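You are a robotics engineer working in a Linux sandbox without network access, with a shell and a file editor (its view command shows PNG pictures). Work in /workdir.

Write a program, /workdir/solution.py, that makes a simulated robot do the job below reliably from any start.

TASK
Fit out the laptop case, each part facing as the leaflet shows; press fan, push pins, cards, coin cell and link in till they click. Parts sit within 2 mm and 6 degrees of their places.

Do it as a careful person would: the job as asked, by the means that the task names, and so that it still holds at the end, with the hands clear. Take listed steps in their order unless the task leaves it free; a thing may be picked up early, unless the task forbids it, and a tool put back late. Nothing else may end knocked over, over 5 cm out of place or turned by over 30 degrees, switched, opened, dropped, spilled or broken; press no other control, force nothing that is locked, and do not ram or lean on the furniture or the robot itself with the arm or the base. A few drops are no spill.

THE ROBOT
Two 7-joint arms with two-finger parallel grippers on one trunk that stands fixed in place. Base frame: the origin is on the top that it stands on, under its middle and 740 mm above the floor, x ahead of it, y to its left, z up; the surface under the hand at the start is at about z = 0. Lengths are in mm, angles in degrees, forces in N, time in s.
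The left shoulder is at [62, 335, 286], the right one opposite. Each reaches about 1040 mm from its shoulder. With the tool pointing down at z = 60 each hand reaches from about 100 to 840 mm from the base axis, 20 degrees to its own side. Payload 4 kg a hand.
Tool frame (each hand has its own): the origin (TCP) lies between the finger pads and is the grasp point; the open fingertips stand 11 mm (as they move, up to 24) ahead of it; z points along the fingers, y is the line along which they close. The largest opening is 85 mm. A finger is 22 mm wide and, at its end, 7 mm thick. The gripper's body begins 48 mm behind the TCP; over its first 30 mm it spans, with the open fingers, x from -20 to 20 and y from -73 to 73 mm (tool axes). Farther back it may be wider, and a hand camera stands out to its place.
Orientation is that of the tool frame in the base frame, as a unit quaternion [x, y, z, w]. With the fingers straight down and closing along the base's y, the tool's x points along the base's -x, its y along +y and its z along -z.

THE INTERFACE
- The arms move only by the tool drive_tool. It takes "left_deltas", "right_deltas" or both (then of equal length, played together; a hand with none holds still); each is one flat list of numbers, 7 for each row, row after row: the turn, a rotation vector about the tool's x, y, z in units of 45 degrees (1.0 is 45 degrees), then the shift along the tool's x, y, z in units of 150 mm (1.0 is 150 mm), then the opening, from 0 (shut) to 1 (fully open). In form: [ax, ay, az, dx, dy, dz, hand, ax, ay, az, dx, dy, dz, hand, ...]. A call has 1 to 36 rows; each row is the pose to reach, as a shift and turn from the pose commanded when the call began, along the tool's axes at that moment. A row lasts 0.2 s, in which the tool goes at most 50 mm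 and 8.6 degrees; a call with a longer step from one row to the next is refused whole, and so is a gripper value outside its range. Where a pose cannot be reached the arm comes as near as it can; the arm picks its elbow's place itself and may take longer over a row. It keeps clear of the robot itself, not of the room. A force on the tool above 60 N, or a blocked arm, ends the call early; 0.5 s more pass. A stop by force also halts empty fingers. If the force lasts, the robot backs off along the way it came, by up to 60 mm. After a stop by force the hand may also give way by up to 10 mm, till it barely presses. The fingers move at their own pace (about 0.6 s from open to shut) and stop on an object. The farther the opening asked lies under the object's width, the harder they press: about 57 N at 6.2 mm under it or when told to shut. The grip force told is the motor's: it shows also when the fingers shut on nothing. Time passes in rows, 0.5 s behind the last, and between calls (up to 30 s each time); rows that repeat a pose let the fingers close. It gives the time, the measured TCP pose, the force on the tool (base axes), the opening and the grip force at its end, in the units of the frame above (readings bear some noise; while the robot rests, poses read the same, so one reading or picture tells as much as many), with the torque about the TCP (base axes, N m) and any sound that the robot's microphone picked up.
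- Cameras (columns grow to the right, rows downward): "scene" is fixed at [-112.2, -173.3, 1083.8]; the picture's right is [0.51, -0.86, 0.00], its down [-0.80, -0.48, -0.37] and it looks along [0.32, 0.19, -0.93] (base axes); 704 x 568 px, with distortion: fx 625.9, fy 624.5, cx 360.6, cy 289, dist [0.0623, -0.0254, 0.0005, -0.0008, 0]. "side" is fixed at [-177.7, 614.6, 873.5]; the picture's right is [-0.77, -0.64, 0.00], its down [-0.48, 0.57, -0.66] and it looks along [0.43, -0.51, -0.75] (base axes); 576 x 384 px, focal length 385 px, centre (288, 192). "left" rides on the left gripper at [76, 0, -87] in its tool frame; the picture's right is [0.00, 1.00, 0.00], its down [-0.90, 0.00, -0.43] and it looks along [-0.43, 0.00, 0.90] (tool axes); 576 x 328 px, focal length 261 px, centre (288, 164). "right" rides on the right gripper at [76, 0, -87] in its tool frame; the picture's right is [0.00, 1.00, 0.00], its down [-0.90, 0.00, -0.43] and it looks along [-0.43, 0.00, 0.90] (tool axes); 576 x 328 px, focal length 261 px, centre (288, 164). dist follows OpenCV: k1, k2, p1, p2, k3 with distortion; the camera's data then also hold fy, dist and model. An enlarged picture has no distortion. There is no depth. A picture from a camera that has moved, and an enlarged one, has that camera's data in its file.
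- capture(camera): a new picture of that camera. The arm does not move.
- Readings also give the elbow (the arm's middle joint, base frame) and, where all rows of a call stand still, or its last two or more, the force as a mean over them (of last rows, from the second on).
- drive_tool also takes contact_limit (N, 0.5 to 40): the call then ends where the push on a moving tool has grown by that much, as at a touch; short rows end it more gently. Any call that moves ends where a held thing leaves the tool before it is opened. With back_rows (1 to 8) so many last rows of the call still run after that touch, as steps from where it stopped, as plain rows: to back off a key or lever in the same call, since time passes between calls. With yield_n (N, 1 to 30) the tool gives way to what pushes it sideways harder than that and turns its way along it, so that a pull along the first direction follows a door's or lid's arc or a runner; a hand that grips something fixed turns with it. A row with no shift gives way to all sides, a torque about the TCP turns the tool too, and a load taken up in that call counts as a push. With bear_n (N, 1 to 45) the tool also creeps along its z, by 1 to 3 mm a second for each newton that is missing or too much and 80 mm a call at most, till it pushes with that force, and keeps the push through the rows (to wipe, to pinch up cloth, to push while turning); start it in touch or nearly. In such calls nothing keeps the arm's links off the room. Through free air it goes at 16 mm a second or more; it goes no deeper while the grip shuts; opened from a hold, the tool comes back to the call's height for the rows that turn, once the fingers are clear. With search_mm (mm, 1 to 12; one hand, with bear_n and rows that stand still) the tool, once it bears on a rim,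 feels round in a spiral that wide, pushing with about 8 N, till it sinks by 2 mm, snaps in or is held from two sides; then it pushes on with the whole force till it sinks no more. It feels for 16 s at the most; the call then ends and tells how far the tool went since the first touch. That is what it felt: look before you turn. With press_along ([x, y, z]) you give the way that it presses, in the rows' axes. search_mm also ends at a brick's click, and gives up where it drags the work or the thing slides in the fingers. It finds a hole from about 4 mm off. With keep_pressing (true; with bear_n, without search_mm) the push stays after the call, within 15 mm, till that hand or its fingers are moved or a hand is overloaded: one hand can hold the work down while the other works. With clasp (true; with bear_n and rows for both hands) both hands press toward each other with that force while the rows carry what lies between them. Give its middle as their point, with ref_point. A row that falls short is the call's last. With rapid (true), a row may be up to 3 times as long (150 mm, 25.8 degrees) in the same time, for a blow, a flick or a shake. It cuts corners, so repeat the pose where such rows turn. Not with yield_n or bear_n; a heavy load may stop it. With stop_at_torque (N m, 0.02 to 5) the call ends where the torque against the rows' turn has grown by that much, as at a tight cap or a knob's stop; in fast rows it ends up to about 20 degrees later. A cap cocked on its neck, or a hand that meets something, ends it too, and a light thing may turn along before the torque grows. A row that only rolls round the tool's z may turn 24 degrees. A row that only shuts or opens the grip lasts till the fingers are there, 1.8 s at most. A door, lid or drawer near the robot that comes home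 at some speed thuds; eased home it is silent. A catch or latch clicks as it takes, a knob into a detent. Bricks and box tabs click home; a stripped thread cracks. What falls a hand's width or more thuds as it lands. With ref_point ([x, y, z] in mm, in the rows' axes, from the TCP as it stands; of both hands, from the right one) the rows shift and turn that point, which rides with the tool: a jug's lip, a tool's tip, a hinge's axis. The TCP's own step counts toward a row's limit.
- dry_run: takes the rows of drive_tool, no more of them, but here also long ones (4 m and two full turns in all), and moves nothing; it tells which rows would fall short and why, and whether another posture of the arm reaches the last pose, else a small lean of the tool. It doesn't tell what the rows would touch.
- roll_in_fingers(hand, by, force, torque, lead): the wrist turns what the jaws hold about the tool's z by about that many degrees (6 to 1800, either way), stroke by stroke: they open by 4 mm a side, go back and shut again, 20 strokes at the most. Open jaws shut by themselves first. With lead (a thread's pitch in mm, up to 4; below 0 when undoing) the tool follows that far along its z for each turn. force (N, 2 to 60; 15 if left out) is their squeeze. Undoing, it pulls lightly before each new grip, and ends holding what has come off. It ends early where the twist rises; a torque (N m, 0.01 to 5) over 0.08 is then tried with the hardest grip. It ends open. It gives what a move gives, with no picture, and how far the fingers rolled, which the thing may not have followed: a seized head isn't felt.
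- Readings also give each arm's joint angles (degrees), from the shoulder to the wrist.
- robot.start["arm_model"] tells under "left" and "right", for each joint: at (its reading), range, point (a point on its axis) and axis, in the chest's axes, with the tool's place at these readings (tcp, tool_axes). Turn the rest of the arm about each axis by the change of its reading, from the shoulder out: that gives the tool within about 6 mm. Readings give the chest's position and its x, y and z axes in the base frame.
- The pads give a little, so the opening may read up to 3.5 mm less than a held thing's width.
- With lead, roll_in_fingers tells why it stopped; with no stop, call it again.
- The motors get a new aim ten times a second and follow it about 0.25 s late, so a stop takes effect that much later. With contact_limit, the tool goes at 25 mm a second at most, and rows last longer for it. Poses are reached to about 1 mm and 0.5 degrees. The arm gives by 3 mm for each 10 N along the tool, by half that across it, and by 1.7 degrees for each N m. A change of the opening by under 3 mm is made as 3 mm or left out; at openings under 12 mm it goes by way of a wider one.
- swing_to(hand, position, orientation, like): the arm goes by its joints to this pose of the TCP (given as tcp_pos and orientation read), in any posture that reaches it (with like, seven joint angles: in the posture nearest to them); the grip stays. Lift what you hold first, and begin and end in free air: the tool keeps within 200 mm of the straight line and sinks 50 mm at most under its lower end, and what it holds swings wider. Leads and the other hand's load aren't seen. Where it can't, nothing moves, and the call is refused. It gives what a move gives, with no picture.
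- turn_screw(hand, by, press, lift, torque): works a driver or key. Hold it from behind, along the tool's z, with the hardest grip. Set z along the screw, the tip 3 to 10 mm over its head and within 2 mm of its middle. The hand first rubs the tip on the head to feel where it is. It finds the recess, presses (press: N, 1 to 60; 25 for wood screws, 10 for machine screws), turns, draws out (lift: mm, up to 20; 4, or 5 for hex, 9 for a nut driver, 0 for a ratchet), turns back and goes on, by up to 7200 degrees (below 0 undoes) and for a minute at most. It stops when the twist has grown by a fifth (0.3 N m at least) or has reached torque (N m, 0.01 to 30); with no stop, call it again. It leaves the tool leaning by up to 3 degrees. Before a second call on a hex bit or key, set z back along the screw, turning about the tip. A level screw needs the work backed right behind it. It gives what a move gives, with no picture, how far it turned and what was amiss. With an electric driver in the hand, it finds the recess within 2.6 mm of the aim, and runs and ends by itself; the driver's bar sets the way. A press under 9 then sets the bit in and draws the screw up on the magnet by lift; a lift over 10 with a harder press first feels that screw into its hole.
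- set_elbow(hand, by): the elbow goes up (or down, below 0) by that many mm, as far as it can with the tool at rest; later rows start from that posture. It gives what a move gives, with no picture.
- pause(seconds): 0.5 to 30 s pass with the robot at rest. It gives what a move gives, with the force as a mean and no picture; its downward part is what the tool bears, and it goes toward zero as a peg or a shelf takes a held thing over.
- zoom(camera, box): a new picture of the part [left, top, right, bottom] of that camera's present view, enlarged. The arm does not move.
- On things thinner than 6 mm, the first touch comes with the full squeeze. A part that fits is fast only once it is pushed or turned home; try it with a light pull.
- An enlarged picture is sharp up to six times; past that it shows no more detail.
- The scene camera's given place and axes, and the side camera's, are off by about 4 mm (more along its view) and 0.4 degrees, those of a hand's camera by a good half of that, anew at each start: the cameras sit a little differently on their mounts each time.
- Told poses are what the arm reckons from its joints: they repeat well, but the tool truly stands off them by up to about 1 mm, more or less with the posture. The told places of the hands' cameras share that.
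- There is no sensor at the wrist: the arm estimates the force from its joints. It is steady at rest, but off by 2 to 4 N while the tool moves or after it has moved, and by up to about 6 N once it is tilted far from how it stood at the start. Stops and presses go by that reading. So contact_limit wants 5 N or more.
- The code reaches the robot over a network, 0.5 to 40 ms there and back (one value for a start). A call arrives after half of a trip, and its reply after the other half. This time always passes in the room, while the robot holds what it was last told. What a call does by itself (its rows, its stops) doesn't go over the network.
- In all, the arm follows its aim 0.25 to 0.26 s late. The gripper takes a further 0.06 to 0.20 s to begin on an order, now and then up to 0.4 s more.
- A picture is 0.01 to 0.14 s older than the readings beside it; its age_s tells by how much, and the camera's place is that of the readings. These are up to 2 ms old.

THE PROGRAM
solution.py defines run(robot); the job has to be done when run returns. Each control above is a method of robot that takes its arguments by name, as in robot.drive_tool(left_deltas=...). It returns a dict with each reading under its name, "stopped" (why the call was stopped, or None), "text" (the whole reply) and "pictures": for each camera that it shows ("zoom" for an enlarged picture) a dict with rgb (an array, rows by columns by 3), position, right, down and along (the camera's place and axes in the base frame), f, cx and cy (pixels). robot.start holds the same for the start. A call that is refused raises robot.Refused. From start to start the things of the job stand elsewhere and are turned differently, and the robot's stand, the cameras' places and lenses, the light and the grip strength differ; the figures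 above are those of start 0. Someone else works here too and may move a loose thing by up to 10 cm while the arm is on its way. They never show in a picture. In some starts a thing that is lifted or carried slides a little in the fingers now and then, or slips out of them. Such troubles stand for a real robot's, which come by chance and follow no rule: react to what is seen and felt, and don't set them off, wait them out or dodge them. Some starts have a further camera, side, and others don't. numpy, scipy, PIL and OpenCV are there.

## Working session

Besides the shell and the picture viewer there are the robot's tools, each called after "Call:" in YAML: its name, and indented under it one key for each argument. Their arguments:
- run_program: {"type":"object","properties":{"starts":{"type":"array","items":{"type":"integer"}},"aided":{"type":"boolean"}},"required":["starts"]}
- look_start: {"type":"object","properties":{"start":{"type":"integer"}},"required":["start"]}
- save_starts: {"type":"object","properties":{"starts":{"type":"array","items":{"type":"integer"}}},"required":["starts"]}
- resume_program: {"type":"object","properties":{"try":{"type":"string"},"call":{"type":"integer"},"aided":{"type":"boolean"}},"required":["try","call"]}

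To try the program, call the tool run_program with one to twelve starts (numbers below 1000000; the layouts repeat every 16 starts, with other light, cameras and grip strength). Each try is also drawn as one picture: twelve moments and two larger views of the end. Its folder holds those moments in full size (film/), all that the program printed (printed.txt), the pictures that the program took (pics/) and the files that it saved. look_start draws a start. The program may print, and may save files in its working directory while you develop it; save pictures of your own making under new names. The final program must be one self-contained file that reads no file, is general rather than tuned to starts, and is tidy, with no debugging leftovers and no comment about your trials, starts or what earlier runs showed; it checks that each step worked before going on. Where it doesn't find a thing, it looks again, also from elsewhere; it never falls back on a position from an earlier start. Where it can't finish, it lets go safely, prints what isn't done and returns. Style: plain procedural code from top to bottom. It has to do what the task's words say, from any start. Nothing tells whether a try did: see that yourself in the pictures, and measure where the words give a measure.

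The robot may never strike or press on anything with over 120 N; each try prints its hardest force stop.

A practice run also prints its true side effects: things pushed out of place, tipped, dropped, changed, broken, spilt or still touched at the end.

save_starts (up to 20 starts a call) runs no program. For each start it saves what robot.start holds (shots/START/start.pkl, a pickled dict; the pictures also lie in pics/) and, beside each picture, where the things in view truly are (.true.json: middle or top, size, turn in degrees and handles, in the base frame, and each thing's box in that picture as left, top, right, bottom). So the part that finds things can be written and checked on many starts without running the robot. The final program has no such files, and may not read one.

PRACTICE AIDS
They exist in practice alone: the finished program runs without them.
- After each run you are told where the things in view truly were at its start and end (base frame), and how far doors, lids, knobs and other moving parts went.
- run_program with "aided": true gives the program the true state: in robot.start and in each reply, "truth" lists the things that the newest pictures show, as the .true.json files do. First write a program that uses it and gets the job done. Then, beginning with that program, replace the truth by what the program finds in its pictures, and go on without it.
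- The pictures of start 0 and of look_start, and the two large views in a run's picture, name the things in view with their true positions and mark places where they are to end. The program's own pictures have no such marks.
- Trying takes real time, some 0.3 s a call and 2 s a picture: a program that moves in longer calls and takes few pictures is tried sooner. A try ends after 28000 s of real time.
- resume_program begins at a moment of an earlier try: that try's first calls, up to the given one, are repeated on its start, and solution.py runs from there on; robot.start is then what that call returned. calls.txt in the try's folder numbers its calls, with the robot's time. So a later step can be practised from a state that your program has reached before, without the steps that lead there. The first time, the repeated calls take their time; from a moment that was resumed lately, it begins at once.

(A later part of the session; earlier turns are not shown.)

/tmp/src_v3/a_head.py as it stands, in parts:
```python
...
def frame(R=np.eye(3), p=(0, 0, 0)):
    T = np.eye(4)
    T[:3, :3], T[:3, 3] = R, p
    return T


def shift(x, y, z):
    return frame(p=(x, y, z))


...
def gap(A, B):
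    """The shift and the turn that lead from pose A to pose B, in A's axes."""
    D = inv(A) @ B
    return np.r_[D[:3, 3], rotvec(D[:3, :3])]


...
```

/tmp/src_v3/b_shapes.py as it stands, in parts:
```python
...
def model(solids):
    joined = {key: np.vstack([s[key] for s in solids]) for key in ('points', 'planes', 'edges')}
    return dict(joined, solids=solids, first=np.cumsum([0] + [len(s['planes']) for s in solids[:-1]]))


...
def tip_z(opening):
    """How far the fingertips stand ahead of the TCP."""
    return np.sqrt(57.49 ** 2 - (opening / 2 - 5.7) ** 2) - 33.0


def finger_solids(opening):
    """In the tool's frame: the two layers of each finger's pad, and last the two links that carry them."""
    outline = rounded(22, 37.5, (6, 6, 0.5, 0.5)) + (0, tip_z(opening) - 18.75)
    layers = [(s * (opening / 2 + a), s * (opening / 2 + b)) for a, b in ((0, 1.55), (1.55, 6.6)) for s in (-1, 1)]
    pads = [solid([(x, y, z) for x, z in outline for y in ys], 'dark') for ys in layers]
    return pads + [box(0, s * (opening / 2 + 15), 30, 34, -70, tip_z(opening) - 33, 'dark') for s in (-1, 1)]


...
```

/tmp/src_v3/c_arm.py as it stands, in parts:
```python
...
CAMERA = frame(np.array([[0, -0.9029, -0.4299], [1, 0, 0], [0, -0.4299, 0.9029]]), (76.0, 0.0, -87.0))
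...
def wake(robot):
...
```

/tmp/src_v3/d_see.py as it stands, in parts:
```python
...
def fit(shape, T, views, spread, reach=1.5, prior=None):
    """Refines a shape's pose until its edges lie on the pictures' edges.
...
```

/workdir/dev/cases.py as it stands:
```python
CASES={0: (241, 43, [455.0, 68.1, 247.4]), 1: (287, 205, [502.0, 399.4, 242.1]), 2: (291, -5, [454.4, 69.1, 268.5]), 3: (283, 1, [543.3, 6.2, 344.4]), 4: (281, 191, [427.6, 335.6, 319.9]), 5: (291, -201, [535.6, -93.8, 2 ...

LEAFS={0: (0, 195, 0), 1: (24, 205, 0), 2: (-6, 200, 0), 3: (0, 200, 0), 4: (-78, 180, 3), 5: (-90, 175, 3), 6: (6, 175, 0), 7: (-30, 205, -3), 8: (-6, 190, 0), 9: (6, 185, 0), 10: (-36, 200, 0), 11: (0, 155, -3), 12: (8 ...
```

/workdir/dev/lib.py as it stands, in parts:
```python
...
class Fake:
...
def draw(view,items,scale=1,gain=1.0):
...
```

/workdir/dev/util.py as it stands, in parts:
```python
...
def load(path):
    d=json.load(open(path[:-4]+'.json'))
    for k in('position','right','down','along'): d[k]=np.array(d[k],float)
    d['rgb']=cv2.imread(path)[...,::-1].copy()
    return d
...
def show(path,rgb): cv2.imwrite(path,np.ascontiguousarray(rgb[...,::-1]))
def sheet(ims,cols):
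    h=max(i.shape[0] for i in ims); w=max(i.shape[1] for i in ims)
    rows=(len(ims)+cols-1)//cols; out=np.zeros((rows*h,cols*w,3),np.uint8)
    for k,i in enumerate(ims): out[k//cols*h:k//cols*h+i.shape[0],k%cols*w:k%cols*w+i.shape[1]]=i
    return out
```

```bash
cd /workdir; cat dev/tail.py dev/r1.py dev/mk.sh dev/pl.sh dev/q.sh dev/sh.py dev/lib.py dev/ed.py; ls dev; df -h /workdir | tail -1
```

```text
import pickle, traceback, time
np.set_printoptions(precision=2, suppress=True, linewidth=200)
LOG = []
def say(*a):
    print(f"[{S['now'].get('clock',0):.0f}]", *[np.round(x, 2) if isinstance(x, (float, np.floating, np.ndarray)) else x for x in a], file=open('log.txt', 'a'))
def pose6(T): return np.r_[T[:3, 3], rotvec(T[:3, :3])]
def wrap(name, after):
    f = globals()[name]
    def g(*a, **k):
        try: r = f(*a, **k)
        except Failed as e:
            name in ('pick','choose') or say(name, 'FAILED', e); raise
        after(r, *a, **k); return r
    globals()[name] = g
NP = [0]
def overlay(tag, view, items):
    im = np.clip(view['rgb'], 0, 255).astype(np.uint8).copy()
    for shape, T in items:
        p, a = seen_points(shape, T, view, 2500)
        if len(p) == 0: continue
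        P = apply(T, p); n, off, w = find_edges(view, P, a @ T[:3, :3].T, 1.5)
        for (u, v), f, ww in zip(project(view, P), off, w):
            im[int(round(v)), int(round(u))] = (0, 255, 0) if abs(f) < 1.2 and ww > .25 else (255, 0, 255)
    NP[0] += 1; cv2.putText(im, f'{NP[0]} {tag}', (4, 16), 0, .5, (255, 255, 0), 1)
    cv2.imwrite(f'o{NP[0]:03d}_{tag}.png', im[..., ::-1])
def slim(v): return dict({k: x for k, x in v.items() if k not in ('rgb', 'blockers')}, rgb=np.float16(v['rgb']),
                         blockers=[(next((n for n in SHAPES if SHAPES[n] is s), 'fingers'), T) for s, T in v['blockers']], opening=opening(v['hand']))
def keep(tag, views, **k): LOG.append(dict(tag=tag, views=[slim(v) for v in views], n=NP[0], white=dict(S['white']), **k))
def _locate(r, name, T, seen, views):
    for v in views: overlay('loc_' + name, v, [(SHAPES[name], r[1])])
    say('locate', NP[0], name, r[0], r[1][:3,3].round(1), 'yaw', round(heading(r[1][:,0])), 'lean', round(lean(r[1]),1), 'moved', round(norm((T-r[1])[:2,3])), true_of(name, r[1][:3,3]))
    keep('locate', views, name=name, T=T, r=r, seen=seen['T'])
wrap('locate', _locate)
def _inhand(r, name, G, view):
    T = view['tool'] @ inv(r); view=dict(view,blockers=view['blockers'][:1])
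    overlay('hand_' + name, view, [(SHAPES[name], T)]); say('inhand', NP[0], name, gap(view['tool'] @ inv(G), T), fit(SHAPES[name], T, [view], [1e-3] * 6, .3)[1])
    keep('inhand', [view], name=name, G=G, r=r)
wrap('in_hand', _inhand)
def _case(r, views):
    say('case', gap(S['case'], r), fit(SHAPES['case'], r, views, [1e-3] * 6, .3)[1]); overlay('case', views[-1], [(SHAPES['case'], r), views[-1]['blockers'][-1]])
    keep('case', views, r=r, case=S['case'])
wrap('case_in', _case)
wrap('lower', lambda r, hand, T: say('lower short', r, 'lat', (tool(hand) - T)[:2, 3], 'F', S['now'][hand + '_contact_force'], bool(S['now']['stopped'])))
wrap('choose', lambda r, k: say('PLAN', r[1]['hand'], 'tilt', round(180 - lean(r[0]['T'] @ r[1]['grip'])), 'cost', r[1]['cost'], r[1]['kind'], 'rise', r[1]['rise'], 'spread', r[1]['spread'], ('stage', r[1]['rest'][:2,3].round()) if 'rest' in r[1] else '') if r[1] else say('PLAN seated'))
wrap('pick', lambda r, thing, plan: say('picked', opening(plan['hand']), S['now'][plan['hand'] + '_gripper_force']))
LAST=[None]
wrap('two_views', lambda r,*a: LAST.__setitem__(0,r))
def _check(r,k,*a):
    T=r[0]@(home(k) if r[1] is None else r[1])
    for v in LAST[0]: overlay('chk', v, [(SHAPES[STEPS[k][0]], T)])
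    say('CHECK', NP[0], None if r[1] is None else np.array(offsets(k,r[1])), fit(SHAPES[STEPS[k][0]], T, LAST[0], [1e-3] * 6, .3)[1], true_of(STEPS[k][0], T[:3,3])); keep('check',LAST[0],k=k,r=r)
wrap('check',_check)
wrap('survey', lambda r,*a: keep('survey',r,case=S['case'],leaflet=S['leaflet'],bench=S['bench']))
def _changes(r,old,new):
    im=np.clip(new['rgb'],0,255).astype(np.uint8).copy(); e=cv2.morphologyEx(np.uint8(r),cv2.MORPH_GRADIENT,np.ones((2,2)))>0; im[e]=(255,0,255)
    NP[0]+=1; cv2.imwrite(f'o{NP[0]:03d}_chg.png', im[..., ::-1]); say('changes',NP[0],f'{r.mean():.3f}'); keep('chg',[old,new],case=S['case'],leaflet=S['leaflet'],bench=S['bench'],placed=dict(S['placed']))
wrap('changes',_changes)
wrap('ease_in',lambda r,hand,T: say('EASE short',r,(tool(hand)-T)[:2,3],force(hand)))
PR=[None]
def _drive(r,hand,poses,grip=None,**o):
    if PR[0] is not None and force(hand)[2]>5: PR[0].append(f"{force(hand).round().astype(int)}@{(tool(hand)[:3,3]-PR[1][:3,3]).round(1)}"+('SNAP' if 'snap' in S['now']['text'] else ''))
wrap('drive',_drive)
_press=press
def press(name,hand,T,most):
    PR[:]=[[],T]; _press(name,hand,T,most); say('press',hand,S['clicked'],*(PR[0] if len(PR[0])<5 else PR[0][:1]+PR[0][-3:])); PR[0]=None
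_swing=swing
def swing(hand,T,q):
    try: _swing(hand,T,q)
    except Refusal: say('refused',hand,joints(hand),'->',q.round(),tool(hand)[:3,3].round(),T[:3,3].round(),'other',joints(OTHER[hand])); raise

wrap('calibrate', lambda r, hand: say('fix', hand, pose6(S['fix'][hand])))
wrap('seek', lambda r, name, *a: say('seek', name, *[f"{t['score']:.2f}({t['T'][0,3]:.0f},{t['T'][1,3]:.0f},{t['T'][2,3]:.0f})" for t in S['things'] if t['name'] == name]))
def _act(r, name, **a):
    extra = [l for l in r['text'].split('\n') if not l.startswith(('clock', 'left', 'right', 'chest', 'stops so', 'head pan')) and l.strip()]
    extra = [l for l in extra if not l.startswith('truth')]
    if name != 'zoom' and (extra and not a.get('contact_limit') or 'heard' in r['text']):
        h = a.get('hand', 'left' if 'left_deltas' in a else 'right')
        say(name, a.get('bear_n', ''), tool(h)[:3, 3], r[h + '_contact_force'], ' | '.join(extra)[:300])
wrap('act', _act)
def finish():
    pickle.dump(LOG, open('log.pkl', 'wb'))

TNAMES={'blue touchpad board':'touchpad','long battery pack':'battery','laptop speaker':'speaker','lid hinge':'hinge','copper heat sink':'sink','green port board':'port','cooling fan':'fan','push pin':'pin','green memory module':'memory','red storage card':'storage','coin cell':'coin','radio card':'radio','orange link connector':'link'}
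def true_of(name, p):
    tr = S['now'].get('truth') or []
    tr = tr.get('things', []) if isinstance(tr, dict) else tr
    c = [t for t in tr if TNAMES.get(t['name']) == name and 'centre' in t]
    if not c: return ''
    t = min(c, key=lambda t: norm(np.array(t['centre']) - p))
    return 'TRUE(%d,%d,%d yaw %d tilt %d z%s)' % (*t['centre'], t['yaw'], t['tilt'], [int(v) for v in t['foot_top_z']])
CALLS = [0]
def _count(r, name, **a):
    CALLS[0] += 1
    if r['clock'] > BUDGET: raise RuntimeError('out of time')
wrap('act', _count)
def pack(x):
    if isinstance(x, dict):
        for n in SHAPES:
            if x is SHAPES[n]: return '@' + n
        return {k: (np.uint8(np.clip(v + .5, 0, 255)) if k == 'rgb' else pack(v)) for k, v in x.items()}
    if isinstance(x, (list, tuple)): return type(x)(pack(v) for v in x)
    return x
def unpack(x):
    if isinstance(x, str) and x.startswith('@'): return SHAPES[x[1:]]
    if isinstance(x, dict): return {k: (np.float32(v) if k == 'rgb' else unpack(v)) for k, v in x.items()}
    if isinstance(x, (list, tuple)): return type(x)(unpack(v) for v in x)
    return x
def dump(tag):
    now = {k: v for k, v in S['now'].items() if k != 'pictures'}
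    pickle.dump((CALLS[0], pack({k: v for k, v in dict(S, now=now).items() if k != 'robot'})), open(f'state_{tag}.pkl', 'wb'))
    say('STATE', tag, 'call', CALLS[0])
def restore(robot, path):
    CALLS[0], state = pickle.load(open(path, 'rb'))
    S.clear(); S.update(unpack(state), robot=robot); S['now'] = {**S['now'], **robot.start}
_do_step, _set_in, _run, _set_up = do_step, set_in, run, set_up
DROPPED = set()
def set_in(k, seat):
    if k in DROPS and k not in DROPPED:
        DROPPED.add(k); load = S['load']; hand = load['hand']; rng = np.random.default_rng(k + SEED)
        B = S['case'] @ seat @ load['grip']
        for _ in range(30):
            f = rng.uniform(0.0, 0.9); T = B.copy(); T[:2, 3] += f * (tool(hand) - B)[:2, 3]; T[2, 3] = max(65, B[2, 3] + 25)
            if workable(hand, T, load['width'], load_of(load['name'], load['grip'])): break
        travel(hand, T, load_of(load['name'], load['grip'])); set_fingers(hand, load['width'] + 10)
        say('DROP at', (inv(S['case']) @ T @ inv(load['grip']))[:3, 3].round()); raise Failed('practice drop')
    return _set_in(k, seat)
def do_step(k, seated=False):
    if k not in ONLY: return True
    if RESUME and k in S['placed'] and not seated: return True
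    say('======', k, STEPS[k][0]); dump(k); r = _do_step(k, seated)
    if not r: say('GAVE UP', k); tried(lambda: put_away(k), 2)
    return True
def tried(action, times):
    for _ in range(min(times, TRIES)):
        try: action(); return True
        except Failed as e: say('failed:', e)
    return False
def set_up():
    if not RESUME: _set_up(); say('case', pose6(S['case']), 'leaflet', gap(S['case'], S['leaflet']))
_wake = wake
def wake(robot):
    restore(robot, '/workdir/runs/' + RESUME + '.pkl') if RESUME else _wake(robot)
wrap('astray', lambda r: say('astray', r))
def run(robot):
    try: _run(robot)
    except Exception: say(traceback.format_exc()); print(traceback.format_exc()[-500:])
    finish()
# usage: mk.sh "python settings" [runner]
cd /workdir; (cat src/*.py dev/tail.py dev/${2:-r1}.py; echo "ONLY=range(17); TRIES=6; DROPS=[]; SEED=0; RESUME=None; BUDGET=2200"; echo "$1") > solution.py; python3 -c "import solution"
#!/bin/bash
d=$(ls -d /workdir/runs/$1* | head -1); f=$d/log.txt; [ -f $f ] || f=$d/printed.txt
sed 's/stops so far: [0-9]*, the hardest at [0-9]* N//; s/head pan, tilt: \[[^]]*\]//; s/  */ /g; s/\[ /[/g' $f | grep -v "^\[[0-9]*\] \(swing_to\|drive_tool\) \[[^a-z]*\] *$" | grep -v "^\.\?$" | grep -v "^\[[0-9]*\] case \[[^a-z]*$" | grep -v STATE | cut -c1-${2:-190}
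#!/bin/bash
# short log: only what is unusual
for d in /workdir/runs/$1*; do n=$(basename $d); echo "== $n $(tail -1 $d/log.txt | cut -c1-60)"
python3 - $d/log.txt <<'P'
import re,sys
step=''
for l in open(sys.argv[1]):
    l=re.sub(r' +',' ',re.sub(r'stops so far: \d+, the hardest at \d+ N','',l.strip())).replace('[ ','[')
    if '======' in l: step=l; continue
    show=any(w in l for w in ('failed','GAVE','Error','File','EASE','changes','DROP','stage','seated','thud','force')) and 'act FAILED' not in l
    m=re.search(r'lower short (\S+)',l); show|=bool(m) and float(m[1])>1.8
    m=re.search(r'locate \d+ \w+ (\S+)',l); show|=bool(m) and float(m[1])<0.62
    m=re.search(r'CHECK \d+ (None|\[(\S+) (\S+) (\S+?) ?\])',l); show|=bool(m) and (m[1]=='None' or float(m[2])>1.2 or float(m[3])>2.6 or float(m[4])>3.3)
    show|=' press ' in l and 'True' not in l or 'astray' in l and '[]' not in l
    m=re.search(r'rise (\S+)',l); show|=bool(m) and float(m[1])>1
    if show:
        if step: print(step); step=''
        print('  ',l[:170])
P
done
import sys,glob,cv2; sys.path.insert(0,'/workdir/dev')
from util import sheet
ims=[cv2.imread(glob.glob(f'/workdir/runs/{sys.argv[1]}*/o{int(n):03d}_*.png')[0]) for n in sys.argv[2].split(',')]
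cv2.imwrite('/tmp/a.png',sheet(ims,int(sys.argv[3]) if len(sys.argv)>3 else 2))
import glob, json, pickle, time, sys
sys.path.insert(0,'/workdir/dev')
exec(''.join(open(f).read() for f in sorted(glob.glob('/workdir/src/*.py'))))
from util import show, sheet
np.set_printoptions(precision=2,suppress=True,linewidth=170)
class Fake:
    class Refused(Exception): pass
    def __init__(s,k): s.start=pickle.load(open(f'/workdir/shots/{k}/start.pkl','rb')) if isinstance(k,int) else k
def truth(k):
    out={}
    for f in glob.glob(f'/workdir/shots/{k}/pics/*.true.json'):
        for t in json.load(open(f))['things']: out[(t['name'],tuple(t['centre']))]=t
    return list(out.values())
def draw(view,items,scale=1,gain=1.0):
    im=cv2.resize(np.clip(view['rgb']*gain,0,255).astype(np.uint8),None,fx=scale,fy=scale,interpolation=cv2.INTER_CUBIC)
    for shape,T in items:
        p,a=seen_points(shape,T,view,2500)
        if len(p)==0: continue
        P=apply(T,p); n,off,w=find_edges(view,P,a@T[:3,:3].T,1.5)
        for (u,v),f,ww in zip((project(view,P)+.5)*scale-.5,off,w):
            im[int(round(v)),int(round(u))]=(0,255,0) if abs(f)<1 and ww>.25 else (255,0,255)
    return im
exec(open('/workdir/dev/cases.py').read())
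def fake_act(name,**a):
    now=dict(S['now'],stopped=None,text='')
    def put(h,T,q):
        now[h+'_tcp_pos']=T[:3,3].tolist(); now[h+'_orientation']=Rotation.from_matrix(T[:3,:3]).as_quat().tolist(); now[h+'_joint angles']=list(q)
    if name=='swing_to':
        put(a['hand'],frame(Rotation.from_quat(a['orientation']).as_matrix(),a['position']),a['like']); now['clock']+=1
    if name=='drive_tool':
        h='left' if 'left_deltas' in a else 'right'; r=np.array(a[h+'_deltas'][-7:]); T=tool(h)@nudge(np.r_[r[3:6]*150,r[:3]*45]); q=posture(h,T)
        put(h,T,joints(h) if q is None else q); now[h+'_opening']=r[6]*85
    if name=='zoom': now['pictures']={'zoom':dict(rgb=np.zeros((328,576,3)),right=[1,0,0],down=[0,1,0],along=[0,0,1],position=[0,0,0],f=1,cx=0,cy=0)}
    S['now']=now; return now
def logged(run):
    log,start=pickle.load(open(f'/workdir/runs/{run}/log.pkl','rb')); wake(Fake(start)); return log
def view_of(l):
    S['now']=l['now']; return make_view(l['hand'],l['pic'])
NAMES={'blue touchpad board':'touchpad','long battery pack':'battery','laptop speaker':'speaker','lid hinge':'hinge','copper heat sink':'sink','green port board':'port','cooling fan':'fan','push pin':'pin','green memory module':'memory','red storage card':'storage','coin cell':'coin','radio card':'radio','orange link connector':'link'}
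def true_pose(t):
    n=NAMES[t['name']]; P=SHAPES[n]['points']; mid=(P.min(0)+P.max(0))/2
    R=rz(t['yaw'])
    if n=='pin': R=R@ry(t['tilt']-90)
    T=shift(*t['centre'])@R@shift(*-mid)
    if n not in('pin','sink'): T[2,3]=13
    return n,T
def layout(k):
    out=[]
    for kk in range(k%16,48,16):
        for t in (truth(kk) if os.path.isdir(f'/workdir/shots/{kk}') else []):
            if t['name'] not in NAMES: continue
            n,T=true_pose(t)
            if not any(m==n and norm(T[:2,3]-U[:2,3])<5 for m,U in out): out.append((n,T))
    return out
import os
def records(run,tag=None):
    out=[]
    for r in pickle.load(open(f'/workdir/runs/{run}/log.pkl','rb')):
        if tag and r['tag'] not in tag: continue
        for v in r['views']:
            v['rgb']=np.float32(v['rgb'])
            v['blockers']=[(SHAPES[n] if n!='fingers' else model(finger_solids(v.get('width',v['opening']))),T) for n,T in v['blockers']]
        out.append(r)
    return out
def sub(path, old, new):
    path='/workdir/'+path; s=open(path).read(); assert s.count(old)==1, (path, s.count(old), old); open(path,'w').write(s.replace(old,new))
def between(path, a, b, new):
    path='/workdir/'+path; s=open(path).read(); i=s.index(a); j=s.index(b,i+1) if b else len(s); open(path,'w').write(s[:i]+new+s[j:])
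ba.py
ba2.py
base.py
cal.py
case_ba.pkl
cases.py
e1.py
e2.py
e3.py
e4.py
e5.py
e6.py
e7.py
e8.py
e9.py
ed.py
edges.py
kin.py
lib.py
mk.py
mk.sh
models.py
parts.py
parts0.py
parts_006_start1.pkl
parts_006_start5.pkl
pl.sh
pv.py
q.sh
r1.py
rp.py
see.py
sh.py
shapes.py
t1.py
t2.py
t3.py
tail.py
util.py
v1.py
v10.py
v2.py
v3.py
v4.py
v5.py
v6.py
v7.py
v8.py
v9.py
zs.py
/dev/vda        252G   11G   71G  13% /
```

```bash
cd /workdir; ls runs/021_start17 runs/021_start17/pics runs/021_start19/pics | head -120; cat runs/021_start17/log.txt | cut -c1-200 | head -30; cat runs/021_start19/log.txt | cut -c1-200 | head -30
```

```text
runs/021_start17:
calls.txt
film
film.png
log.pkl
log.txt
pics
printed.txt
solution.py

runs/021_start17/pics:
000_left.json
000_left.png
000_right.json
000_right.png
000_scene.json
000_scene.png
000_side.json
000_side.png
012_zoom.json
012_zoom.png
014_zoom.json
014_zoom.png
017_zoom.json
017_zoom.png
019_zoom.json
019_zoom.png
025_zoom.json
025_zoom.png
027_zoom.json
027_zoom.png
029_zoom.json
029_zoom.png
032_zoom.json
032_zoom.png
034_zoom.json
034_zoom.png
036_zoom.json
036_zoom.png
046_zoom.json
046_zoom.png
048_zoom.json
048_zoom.png
050_zoom.json
050_zoom.png
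053_zoom.json
053_zoom.png
058_zoom.json
058_zoom.png
060_zoom.json
060_zoom.png
063_zoom.json
063_zoom.png
065_zoom.json
065_zoom.png
067_zoom.json
067_zoom.png
070_zoom.json
070_zoom.png
079_zoom.json
079_zoom.png
081_zoom.json
081_zoom.png
083_zoom.json
083_zoom.png
086_zoom.json
086_zoom.png
091_zoom.json
091_zoom.png
093_zoom.json
093_zoom.png
095_zoom.json
095_zoom.png
098_zoom.json
098_zoom.png
100_zoom.json
100_zoom.png
102_zoom.json
102_zoom.png

runs/021_start19/pics:
000_left.json
000_left.png
000_right.json
000_right.png
000_scene.json
000_scene.png
000_side.json
000_side.png
012_zoom.json
012_zoom.png
014_zoom.json
014_zoom.png
017_zoom.json
017_zoom.png
019_zoom.json
019_zoom.png
021_zoom.json
021_zoom.png
024_zoom.json
024_zoom.png
033_zoom.json
033_zoom.png
035_zoom.json
035_zoom.png
037_zoom.json
037_zoom.png
040_zoom.json
040_zoom.png
042_zoom.json
042_zoom.png
044_zoom.json
044_zoom.png
054_zoom.json
054_zoom.png
056_zoom.json
056_zoom.png
058_zoom.json
058_zoom.png
061_zoom.json
[32] fix left [-1.98  0.21 -2.04 -0.02 -0.13 -0.01]
[52] calibrate FAILED the right camera does not show its fingers
[52] failed: the right camera does not show its fingers
[71] fix left [-1.96  0.19 -1.37 -0.03 -0.13 -0.01]
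[90] calibrate FAILED the right camera does not show its fingers
[90] failed: the right camera does not show its fingers
[109] fix left [-1.94  0.28 -0.88 -0.03 -0.13  0.02]
[128] calibrate FAILED the right camera does not show its fingers
[128] failed: the right camera does not show its fingers
[36] calibrate FAILED the left camera does not show its fingers
[36] failed: the left camera does not show its fingers
[58] calibrate FAILED the left camera does not show its fingers
[58] failed: the left camera does not show its fingers
[80] calibrate FAILED the left camera does not show its fingers
[80] failed: the left camera does not show its fingers
```

```bash
cd /workdir; cat dev/util.py; python3 - <<'P'
import sys,cv2; sys.path.insert(0,'dev')
from util import sheet
ims=[cv2.imread(f'runs/021_start17/pics/{n:03d}_zoom.png') for n in (12,14,25,27)]+[cv2.imread(f'runs/021_start19/pics/{n:03d}_zoom.png') for n in (12,14)]
cv2.imwrite('/tmp/a.png',sheet(ims,2))
P
cat runs/021_start17/pics/025_zoom.json; head -30 runs/021_start17/calls.txt | cut -c1-200
```

```text
import numpy as np, cv2, json, glob, pickle, os
from scipy.spatial.transform import Rotation as Rot
def load(path):
    d=json.load(open(path[:-4]+'.json'))
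    for k in('position','right','down','along'): d[k]=np.array(d[k],float)
    d['rgb']=cv2.imread(path)[...,::-1].copy()
    return d
def proj(pic,P):
    d=np.asarray(P,float)-pic['position']
    z=d@pic['along']; x=d@pic['right']/z; y=d@pic['down']/z
    if 'dist' in pic:
        k1,k2,p1,p2,k3=pic['dist']; r2=x*x+y*y; s=1+k1*r2+k2*r2**2+k3*r2**3
        x,y=x*s+2*p1*x*y+p2*(r2+2*x*x), y*s+p1*(r2+2*y*y)+2*p2*x*y
    return np.stack([pic['cx']+pic['f']*x,pic['cy']+pic.get('fy',pic['f'])*y],-1)
def back(pic,uv,z):
    uv=np.asarray(uv,float)
    x=(uv[...,0]-pic['cx'])/pic['f']; y=(uv[...,1]-pic['cy'])/pic.get('fy',pic['f'])
    d=pic['along']+x[...,None]*pic['right']+y[...,None]*pic['down']
    return pic['position']+d*((z-pic['position'][2])/d[...,2])[...,None]
def show(path,rgb): cv2.imwrite(path,np.ascontiguousarray(rgb[...,::-1]))
def sheet(ims,cols):
    h=max(i.shape[0] for i in ims); w=max(i.shape[1] for i in ims)
    rows=(len(ims)+cols-1)//cols; out=np.zeros((rows*h,cols*w,3),np.uint8)
    for k,i in enumerate(ims): out[k//cols*h:k//cols*h+i.shape[0],k%cols*w:k%cols*w+i.shape[1]]=i
    return out
{"position": [289.4, -150.9, 599.9], "right": [1.0, -0.0017, 0.0018], "down": [-0.0021, -0.9737, 0.2277], "along": [0.0014, -0.2277, -0.9737], "f": 790.0, "cx": 288.0, "cy": -56.2, "age_s": 0.094}1 1.8 s drive_tool
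2 3.1 s drive_tool
3 7.8 s swing_to
4 12.4 s swing_to
5 16.5 s swing_to
6 20.6 s swing_to
7 24.9 s swing_to
8 26.7 s drive_tool
9 26.7 s zoom
10 28.4 s drive_tool
11 28.5 s zoom
12 30.2 s drive_tool
13 30.2 s zoom
14 32.1 s drive_tool
15 32.1 s zoom
16 36.5 s swing_to
17 40.9 s swing_to
18 42.6 s drive_tool
19 42.7 s zoom
20 44.4 s drive_tool
21 44.4 s zoom
22 46.3 s drive_tool
23 46.4 s zoom
24 48.2 s drive_tool
25 48.3 s zoom
26 50.2 s drive_tool
27 50.3 s zoom
28 52.1 s drive_tool
29 52.2 s zoom
30 53.3 s drive_tool
```

View /tmp/a.png

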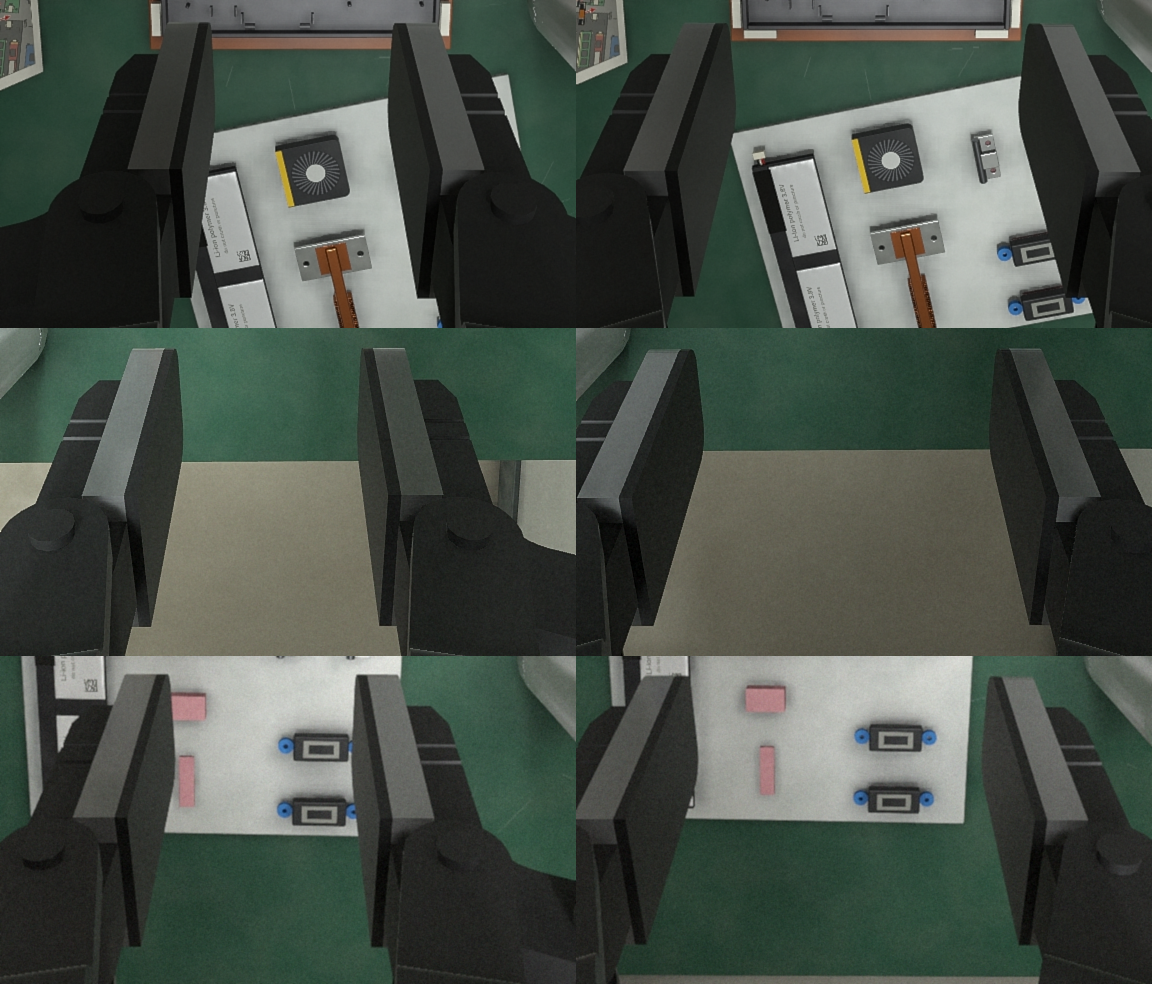

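```bash
cd /workdir; cat > /tmp/c1.py <<'P'
exec(open('/workdir/dev/lib.py').read())
from util import load
wake(Fake(0))
def pics(run):
    out=[]
    for f in sorted(glob.glob(f'/workdir/runs/{run}/pics/*_zoom.png'))[:40]:
        p=load(f)
        if p['position'][2]>590 and p['cy']<50: out.append((f[-12:-9],p))
    return out
def mkview(p):
    camera = frame(Rotation.from_matrix(np.c_[p['right'], p['down'], p['along']]).as_matrix(), p['position'])
    at, rgb = camera @ inv(CAMERA), cv2.GaussianBlur(np.float32(p['rgb']), (0, 0), 0.8)
    return dict(T=camera,f=p['f'],c=np.array([p['cx'],p['cy']])-.5,tool=at,rgb=rgb,grain=max(0.75 * np.median(np.abs(rgb[::3, 2:] - rgb[::3, :-2])), 0.3),blockers=[])
if __name__=='__main__':
  for run in sys.argv[1:]:
    last=None;n=0;ims=[]
    for name,p in pics(run):
        side=p['position'][1]>0
        n=0 if side!=last or n==6 else n; last=side
        width=(30,50,40,20,45,35)[n]; n+=1
        view=mkview(p); tips=shift(0,0,12)
        pads = model(finger_solids(width)[:4])
        pads['edges'] = pads['edges'][pads['edges'][:, [2, 5]].max(1) > tip_z(width) - 30]
        fits = [fit(pads, view['tool'] @ shift(*start), [view], (3, 3, 4, 0.3, 0.3, 0.4), 2.5, view['tool']) for start in ((0, 0, 0), (2, 0, -3), (-2, 0, 3))]
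        T, shares = max(fits, key=lambda result: result[1][0])
        print(run,name,side,width,round(p['f']),'grain %.2f'%view['grain'],[round(f[1][0],2) for f in fits],gap(view['tool']@tips,T@tips))
        ims.append(draw(view,[(pads,T)],1,1.6))
    show(f'/tmp/cal_{run}.png',sheet(ims[:9],3))
P
python3 /tmp/c1.py 021_start17 021_start19 021_start18 021_start21 021_start22 021_start23 019_start0 019_start4 019_start10
```

```text
021_start17 012 True 30 790 grain 0.59 [np.float64(0.97), np.float64(0.58), np.float64(0.61)] [-0.65  2.26  1.96 -0.13  0.02 -0.04]
021_start17 014 True 50 763 grain 0.68 [np.float64(0.89), np.float64(0.47), np.float64(0.54)] [-0.63  2.26  1.79 -0.13  0.03 -0.04]
021_start17 017 True 40 782 grain 0.64 [np.float64(0.92), np.float64(0.46), np.float64(0.47)] [-0.63  2.26  1.91 -0.12  0.02 -0.05]
021_start17 025 False 30 790 grain 0.90 [np.float64(0.28), np.float64(0.56), np.float64(0.45)] [  8.7   -0.54 -12.62   0.09   0.     0.19]
021_start17 027 False 50 763 grain 0.86 [np.float64(0.33), np.float64(0.51), np.float64(0.42)] [ 6.02 -0.49 -8.22  0.12  0.01  0.1 ]
021_start17 029 False 40 782 grain 0.87 [np.float64(0.32), np.float64(0.48), np.float64(0.45)] [  7.15  -0.48 -10.06   0.09  -0.01   0.13]
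021_start17 032 False 20 795 grain 0.91 [np.float64(0.29), np.float64(0.32), np.float64(0.22)] [ 5.07  0.93 -6.19  0.11 -0.03  0.24]
021_start17 034 False 45 776 grain 0.87 [np.float64(0.31), np.float64(0.5), np.float64(0.43)] [ 6.52 -0.49 -9.11  0.12 -0.    0.1 ]
021_start17 036 False 35 787 grain 0.88 [np.float64(0.33), np.float64(0.53), np.float64(0.45)] [  7.89  -0.49 -11.27   0.1   -0.01   0.16]
021_start17 046 True 30 790 grain 0.60 [np.float64(0.98), np.float64(0.45), np.float64(0.45)] [ 0.53  2.22  0.04 -0.1   0.02 -0.08]
021_start17 048 True 50 757 grain 0.70 [np.float64(0.89), np.float64(0.36), np.float64(0.5)] [ 0.11  2.22  0.5  -0.11  0.04 -0.08]
021_start17 050 True 40 781 grain 0.65 [np.float64(0.93), np.float64(0.4), np.float64(0.52)] [ 0.27  2.22  0.37 -0.1   0.03 -0.11]
021_start17 058 False 30 790 grain 0.90 [np.float64(0.28), np.float64(0.56), np.float64(0.45)] [  8.69  -0.54 -12.65   0.07   0.01   0.21]
021_start17 060 False 50 763 grain 0.86 [np.float64(0.31), np.float64(0.51), np.float64(0.4)] [ 6.01 -0.49 -8.18  0.11  0.01  0.08]
021_start17 063 False 40 782 grain 0.88 [np.float64(0.31), np.float64(0.48), np.float64(0.44)] [  7.13  -0.49 -10.02   0.1   -0.01   0.13]
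021_start17 065 False 20 795 grain 0.92 [np.float64(0.29), np.float64(0.32), np.float64(0.22)] [ 5.05  0.93 -6.18  0.11 -0.03  0.24]
021_start17 067 False 45 776 grain 0.87 [np.float64(0.11), np.float64(0.5), np.float64(0.42)] [ 6.51 -0.49 -9.11  0.12  0.    0.13]
021_start17 070 False 35 787 grain 0.89 [np.float64(0.38), np.float64(0.53), np.float64(0.45)] [  7.86  -0.5  -11.18   0.09  -0.01   0.15]
021_start17 079 True 30 791 grain 0.61 [np.float64(0.97), np.float64(0.58), np.float64(0.63)] [-0.68  2.26  2.01 -0.13  0.02 -0.05]
021_start17 081 True 50 765 grain 0.69 [np.float64(0.9), np.float64(0.46), np.float64(0.43)] [-0.65  2.26  1.79 -0.13  0.03 -0.04]
021_start17 083 True 40 782 grain 0.63 [np.float64(0.93), np.float64(0.47), np.float64(0.46)] [-0.66  2.25  2.04 -0.11  0.03 -0.04]
021_start17 091 False 30 791 grain 0.89 [np.float64(0.28), np.float64(0.55), np.float64(0.45)] [  8.68  -0.54 -12.58   0.08   0.     0.2 ]
021_start17 093 False 50 765 grain 0.86 [np.float64(0.35), np.float64(0.52), np.float64(0.42)] [ 5.99 -0.48 -8.15  0.11  0.    0.07]
021_start17 095 False 40 782 grain 0.87 [np.float64(0.31), np.float64(0.48), np.float64(0.45)] [ 7.1  -0.49 -9.98  0.11 -0.    0.13]
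021_start17 098 False 20 795 grain 0.92 [np.float64(0.3), np.float64(0.32), np.float64(0.22)] [ 5.05  0.92 -6.17  0.12 -0.02  0.24]
021_start17 100 False 45 776 grain 0.87 [np.float64(0.3), np.float64(0.48), np.float64(0.42)] [ 6.49 -0.49 -9.04  0.12  0.    0.12]
021_start17 102 False 35 787 grain 0.89 [np.float64(0.38), np.float64(0.53), np.float64(0.46)] [  7.83  -0.5  -11.14   0.09  -0.01   0.16]
021_start19 012 True 30 790 grain 1.11 [np.float64(0.39), np.float64(0.39), np.float64(0.38)] [ 1.03  0.89  0.73  0.02 -0.01  0.02]
021_start19 014 True 50 755 grain 1.08 [np.float64(0.37), np.float64(0.36), np.float64(0.38)] [ 0.64  0.86  1.29  0.01 -0.01  0.11]
021_start19 017 True 40 781 grain 1.07 [np.float64(0.4), np.float64(0.4), np.float64(0.4)] [ 0.82  0.87  1.16  0.04 -0.02 -0.03]
021_start19 019 True 20 795 grain 1.10 [np.float64(0.27), np.float64(0.28), np.float64(0.27)] [ 2.29  0.2  -1.3   0.12 -0.02  0.06]
021_start19 021 True 45 774 grain 1.07 [np.float64(0.39), np.float64(0.39), np.float64(0.39)] [ 0.71  0.86  1.23  0.01 -0.    0.07]
021_start19 024 True 35 786 grain 1.09 [np.float64(0.41), np.float64(0.4), np.float64(0.42)] [ 0.92  0.87  1.06  0.06 -0.01  0.02]
021_start19 033 True 30 790 grain 1.10 [np.float64(0.36), np.float64(0.35), np.float64(0.36)] [ 1.04  0.88  0.72  0.04 -0.01  0.03]
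021_start19 035 True 50 755 grain 1.08 [np.float64(0.37), np.float64(0.36), np.float64(0.37)] [ 0.66  0.86  1.26  0.02 -0.    0.08]
021_start19 037 True 40 781 grain 1.10 [np.float64(0.43), np.float64(0.42), np.float64(0.42)] [ 0.84  0.87  0.72  0.05 -0.01 -0.01]
021_start19 040 True 20 795 grain 1.12 [np.float64(0.26), np.float64(0.27), np.float64(0.26)] [ 2.5   0.16 -1.64  0.13 -0.03  0.09]
021_start19 042 True 45 774 grain 1.07 [np.float64(0.39), np.float64(0.38), np.float64(0.39)] [ 0.72  0.86  1.27  0.   -0.    0.1 ]
021_start19 044 True 35 786 grain 1.11 [np.float64(0.41), np.float64(0.41), np.float64(0.43)] [ 0.94  0.86  0.92  0.07 -0.01  0.09]
021_start19 054 True 30 790 grain 1.09 [np.float64(0.38), np.float64(0.37), np.float64(0.37)] [-0.59  0.84  3.5   0.03 -0.   -0.01]
021_start19 056 True 50 755 grain 1.07 [np.float64(0.37), np.float64(0.36), np.float64(0.37)] [ 0.66  0.85  1.31  0.03 -0.01  0.1 ]
021_start19 058 True 40 781 grain 1.08 [np.float64(0.41), np.float64(0.4), np.float64(0.4)] [ 0.85  0.87  1.02  0.04 -0.01 -0.  ]
021_start19 061 True 20 795 grain 1.12 [np.float64(0.27), np.float64(0.27), np.float64(0.27)] [ 2.41  0.19 -1.46  0.12 -0.02  0.06]
021_start19 063 True 45 774 grain 1.06 [np.float64(0.38), np.float64(0.39), np.float64(0.38)] [ 0.73  0.86  1.18  0.01 -0.01  0.07]
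021_start19 065 True 35 786 grain 1.08 [np.float64(0.4), np.float64(0.4), np.float64(0.41)] [ 0.96  0.87  0.98  0.06 -0.01  0.02]
021_start18 012 True 30 790 grain 0.93 [np.float64(0.94), np.float64(0.43), np.float64(0.94)] [-1.69  1.68  3.25 -0.05  0.02 -0.07]
021_start18 014 True 50 763 grain 0.93 [np.float64(0.92), np.float64(0.46), np.float64(0.92)] [-1.76  1.69  3.3  -0.05  0.04 -0.07]
021_start18 017 True 40 781 grain 0.92 [np.float64(0.95), np.float64(0.48), np.float64(0.95)] [-1.72  1.69  3.29 -0.05  0.03 -0.08]
021_start18 025 False 30 790 grain 0.57 [np.float64(0.99), np.float64(0.99), np.float64(0.99)] [ 1.    1.35 -2.22 -0.04  0.01 -0.01]
021_start18 027 False 50 758 grain 0.57 [np.float64(0.98), np.float64(0.98), np.float64(0.98)] [ 0.55  1.38 -1.54 -0.06  0.03 -0.04]
021_start18 029 False 40 781 grain 0.57 [np.float64(0.97), np.float64(0.97), np.float64(0.97)] [ 0.72  1.39 -1.74 -0.12  0.01 -0.06]
021_start21 012 True 30 790 grain 0.83 [np.float64(0.92), np.float64(0.92), np.float64(0.92)] [ 0.57  0.34 -0.36 -0.08 -0.    0.05]
021_start21 014 True 50 761 grain 0.82 [np.float64(0.93), np.float64(0.93), np.float64(0.93)] [ 0.51  0.33 -0.38 -0.08 -0.    0.05]
021_start21 017 True 40 782 grain 0.83 [np.float64(0.93), np.float64(0.93), np.float64(0.93)] [ 0.54  0.33 -0.3  -0.08 -0.    0.05]
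021_start21 025 False 30 790 grain 0.97 [np.float64(0.49), np.float64(0.54), np.float64(0.4)] [ 2.4   1.35 -0.99 -0.   -0.01 -0.04]
021_start21 027 False 50 765 grain 1.03 [np.float64(0.89), np.float64(0.89), np.float64(0.39)] [ 2.5   1.85 -1.33 -0.02  0.   -0.01]
021_start21 029 False 40 782 grain 1.03 [np.float64(0.61), np.float64(0.93), np.float64(0.45)] [ 2.46  1.84 -1.05 -0.02  0.   -0.01]
021_start22 016 True 30 790 grain 0.91 [np.float64(0.98), np.float64(0.98), np.float64(0.98)] [-1.97 -0.11  3.08 -0.14  0.01  0.08]
021_start22 018 True 50 760 grain 0.95 [np.float64(0.94), np.float64(0.94), np.float64(0.94)] [-2.06 -0.12  3.08 -0.14  0.02  0.07]
021_start22 020 True 40 782 grain 0.93 [np.float64(0.99), np.float64(0.99), np.float64(0.98)] [-2.02 -0.11  3.16 -0.15  0.02  0.07]
021_start22 028 False 30 791 grain 0.87 [np.float64(0.98), np.float64(0.98), np.float64(0.98)] [ 0.26 -0.63 -0.22 -0.    0.   -0.01]
021_start22 030 False 50 765 grain 0.84 [np.float64(0.92), np.float64(0.92), np.float64(0.92)] [ 0.4  -0.64 -0.49  0.    0.   -0.03]
021_start22 033 False 40 782 grain 0.85 [np.float64(0.95), np.float64(0.95), np.float64(0.96)] [ 0.35 -0.63 -0.41 -0.    0.   -0.02]
021_start23 012 True 30 790 grain 1.12 [np.float64(0.96), np.float64(0.96), np.float64(0.96)] [ 0.01  1.51 -1.04  0.03  0.    0.05]
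021_start23 014 True 50 766 grain 1.18 [np.float64(0.9), np.float64(0.9), np.float64(0.9)] [ 0.14  1.52 -1.19 -0.    0.01  0.05]
021_start23 017 True 40 782 grain 1.16 [np.float64(0.91), np.float64(0.91), np.float64(0.91)] [ 0.11  1.5  -1.25  0.04  0.01  0.05]
021_start23 025 False 30 790 grain 0.56 [np.float64(0.68), np.float64(0.97), np.float64(0.4)] [ 2.12  2.36 -2.86 -0.08  0.    0.  ]
021_start23 027 False 50 757 grain 0.57 [np.float64(0.91), np.float64(0.92), np.float64(0.39)] [ 1.66  2.36 -1.99 -0.08 -0.    0.01]
021_start23 029 False 40 781 grain 0.56 [np.float64(0.53), np.float64(0.96), np.float64(0.37)] [ 1.86  2.37 -2.2  -0.07  0.    0.  ]
019_start0 012 True 30 791 grain 0.44 [np.float64(0.99), np.float64(0.99), np.float64(0.98)] [-0.04 -1.97  3.46 -0.05  0.02 -0.01]
019_start0 014 True 50 766 grain 0.48 [np.float64(0.98), np.float64(0.46), np.float64(0.76)] [-0.   -1.96  3.07 -0.04  0.03 -0.05]
019_start0 017 True 40 782 grain 0.46 [np.float64(0.99), np.float64(0.47), np.float64(0.78)] [-0.01 -1.96  3.33 -0.05  0.03 -0.02]
019_start0 025 False 30 790 grain 0.79 [np.float64(0.52), np.float64(0.42), np.float64(0.51)] [-5.19  0.22 12.19 -0.13  0.02 -0.08]
019_start0 027 False 50 766 grain 0.79 [np.float64(0.37), np.float64(0.95), np.float64(0.46)] [ 2.33  2.4  -0.68 -0.    0.05 -0.03]
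019_start0 029 False 40 782 grain 0.78 [np.float64(0.44), np.float64(0.98), np.float64(0.53)] [ 2.29  2.4  -0.29  0.01  0.03 -0.05]
019_start0 032 False 20 795 grain 0.82 [np.float64(0.42), np.float64(1.0), np.float64(0.4)] [ 2.    2.41  0.21 -0.03  0.01 -0.04]
019_start0 034 False 45 776 grain 0.78 [np.float64(0.49), np.float64(0.97), np.float64(0.48)] [ 2.32  2.4  -0.53 -0.01  0.04 -0.01]
019_start4 012 True 30 790 grain 0.61 [np.float64(0.97), np.float64(0.97), np.float64(0.97)] [-2.84 -0.78  4.92 -0.03  0.02 -0.04]
019_start4 014 True 50 761 grain 0.60 [np.float64(0.94), np.float64(0.49), np.float64(0.94)] [-2.8  -0.78  4.62 -0.02  0.04 -0.06]
019_start4 016 True 40 782 grain 0.61 [np.float64(0.97), np.float64(0.97), np.float64(0.97)] [-2.8  -0.78  4.74 -0.03  0.03 -0.06]
019_start4 024 False 30 791 grain 0.68 [np.float64(0.95), np.float64(0.95), np.float64(0.95)] [ 0.49 -1.31  1.9  -0.12  0.01 -0.11]
019_start4 026 False 50 766 grain 0.65 [np.float64(0.93), np.float64(0.93), np.float64(0.93)] [ 0.6  -1.31  1.38 -0.13  0.   -0.08]
019_start4 029 False 40 782 grain 0.66 [np.float64(0.93), np.float64(0.93), np.float64(0.93)] [ 0.57 -1.31  1.63 -0.12  0.01 -0.1 ]
019_start10 012 True 30 790 grain 0.71 [np.float64(0.61), np.float64(0.98), np.float64(0.52)] [ 1.   -1.77  0.34  0.04  0.01 -0.2 ]
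019_start10 014 True 50 761 grain 0.70 [np.float64(0.93), np.float64(0.93), np.float64(0.93)] [ 1.04 -1.75  0.33  0.02 -0.   -0.21]
019_start10 017 True 40 782 grain 0.70 [np.float64(0.95), np.float64(0.95), np.float64(0.32)] [ 1.03 -1.76  0.25  0.02  0.   -0.21]
019_start10 025 False 30 791 grain 0.45 [np.float64(1.0), np.float64(1.0), np.float64(1.0)] [ 0.56  1.35  0.29  0.04  0.02 -0.02]
019_start10 027 False 50 766 grain 0.44 [np.float64(0.95), np.float64(0.96), np.float64(0.95)] [ 0.66  1.36 -0.18  0.04  0.03  0.01]
019_start10 029 False 40 782 grain 0.46 [np.float64(0.99), np.float64(0.99), np.float64(0.99)] [ 0.63  1.36 -0.01  0.04  0.03  0.  ]
```

```bash
cd /workdir; cat > /tmp/c2.py <<'P'
__name__='x'
exec(open('/tmp/c1.py').read())
ims=[]
for run,idx in (('021_start17',(3,4,5)),('021_start19',(0,1,2)),('021_start21',(3,4,5)),('019_start0',(3,4,5))):
    P=pics(run)
    for i,width in zip(idx,(30,50,40)):
        view=mkview(P[i][1]); tips=shift(0,0,12)
        pads = model(finger_solids(width)[:4])
        pads['edges'] = pads['edges'][pads['edges'][:, [2, 5]].max(1) > tip_z(width) - 30]
        t=time.time()
        starts=[(0.8*u,y,0.6*u) for u in np.arange(-6,6.1,1.5) for y in np.arange(-6,6.1,1.5)]
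        fits = [fit(pads, view['tool'] @ shift(*start), [view], (3, 3, 4, 0.3, 0.3, 0.4), 1.5, view['tool']) for start in starts]
        T, shares = max(fits, key=lambda result: result[1][0])
        sh=np.array([f[1][0] for f in fits])
        print(run,width,shares,gap(view['tool']@tips,T@tips),(sh>shares[0]-.03).sum(),round(time.time()-t,1))
        if width==30: ims.append(draw(view,[(pads,T)],1,1.6))
show('/tmp/a.png',sheet(ims,2))
P
python3 /tmp/c2.py
```

```text
021_start17 30 [0.94] [ 0.37 -3.04  1.24  0.07  0.01 -0.06] 21 2.4
021_start17 50 [0.94] [ 0.4  -3.04  1.1   0.06  0.   -0.04] 21 2.7
021_start17 40 [0.94] [ 0.39 -3.04  1.21  0.07  0.01 -0.07] 22 2.4
021_start19 30 [0.95] [ 1.14 -4.13  0.53  0.02  0.01  0.01] 14 2.5
021_start19 50 [0.92] [ 0.72 -4.19  0.94  0.04  0.01  0.04] 17 2.6
021_start19 40 [0.95] [ 0.9  -4.15  0.68  0.02  0.02  0.01] 17 2.8
021_start21 30 [0.93] [ 4.16  1.78 -3.99 -0.01  0.02  0.07] 10 2.5
021_start21 50 [0.9] [ 2.5   1.84 -1.31 -0.02  0.   -0.02] 19 2.8
021_start21 40 [0.93] [ 2.46  1.84 -1.11 -0.02  0.   -0.01] 18 2.7
019_start0 30 [0.98] [ 3.99  2.3  -3.26  0.04  0.02  0.04] 10 2.7
019_start0 50 [0.95] [ 2.33  2.4  -0.67 -0.    0.05 -0.03] 19 2.5
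019_start0 40 [0.98] [ 2.29  2.4  -0.34  0.    0.03 -0.03] 18 2.6
```

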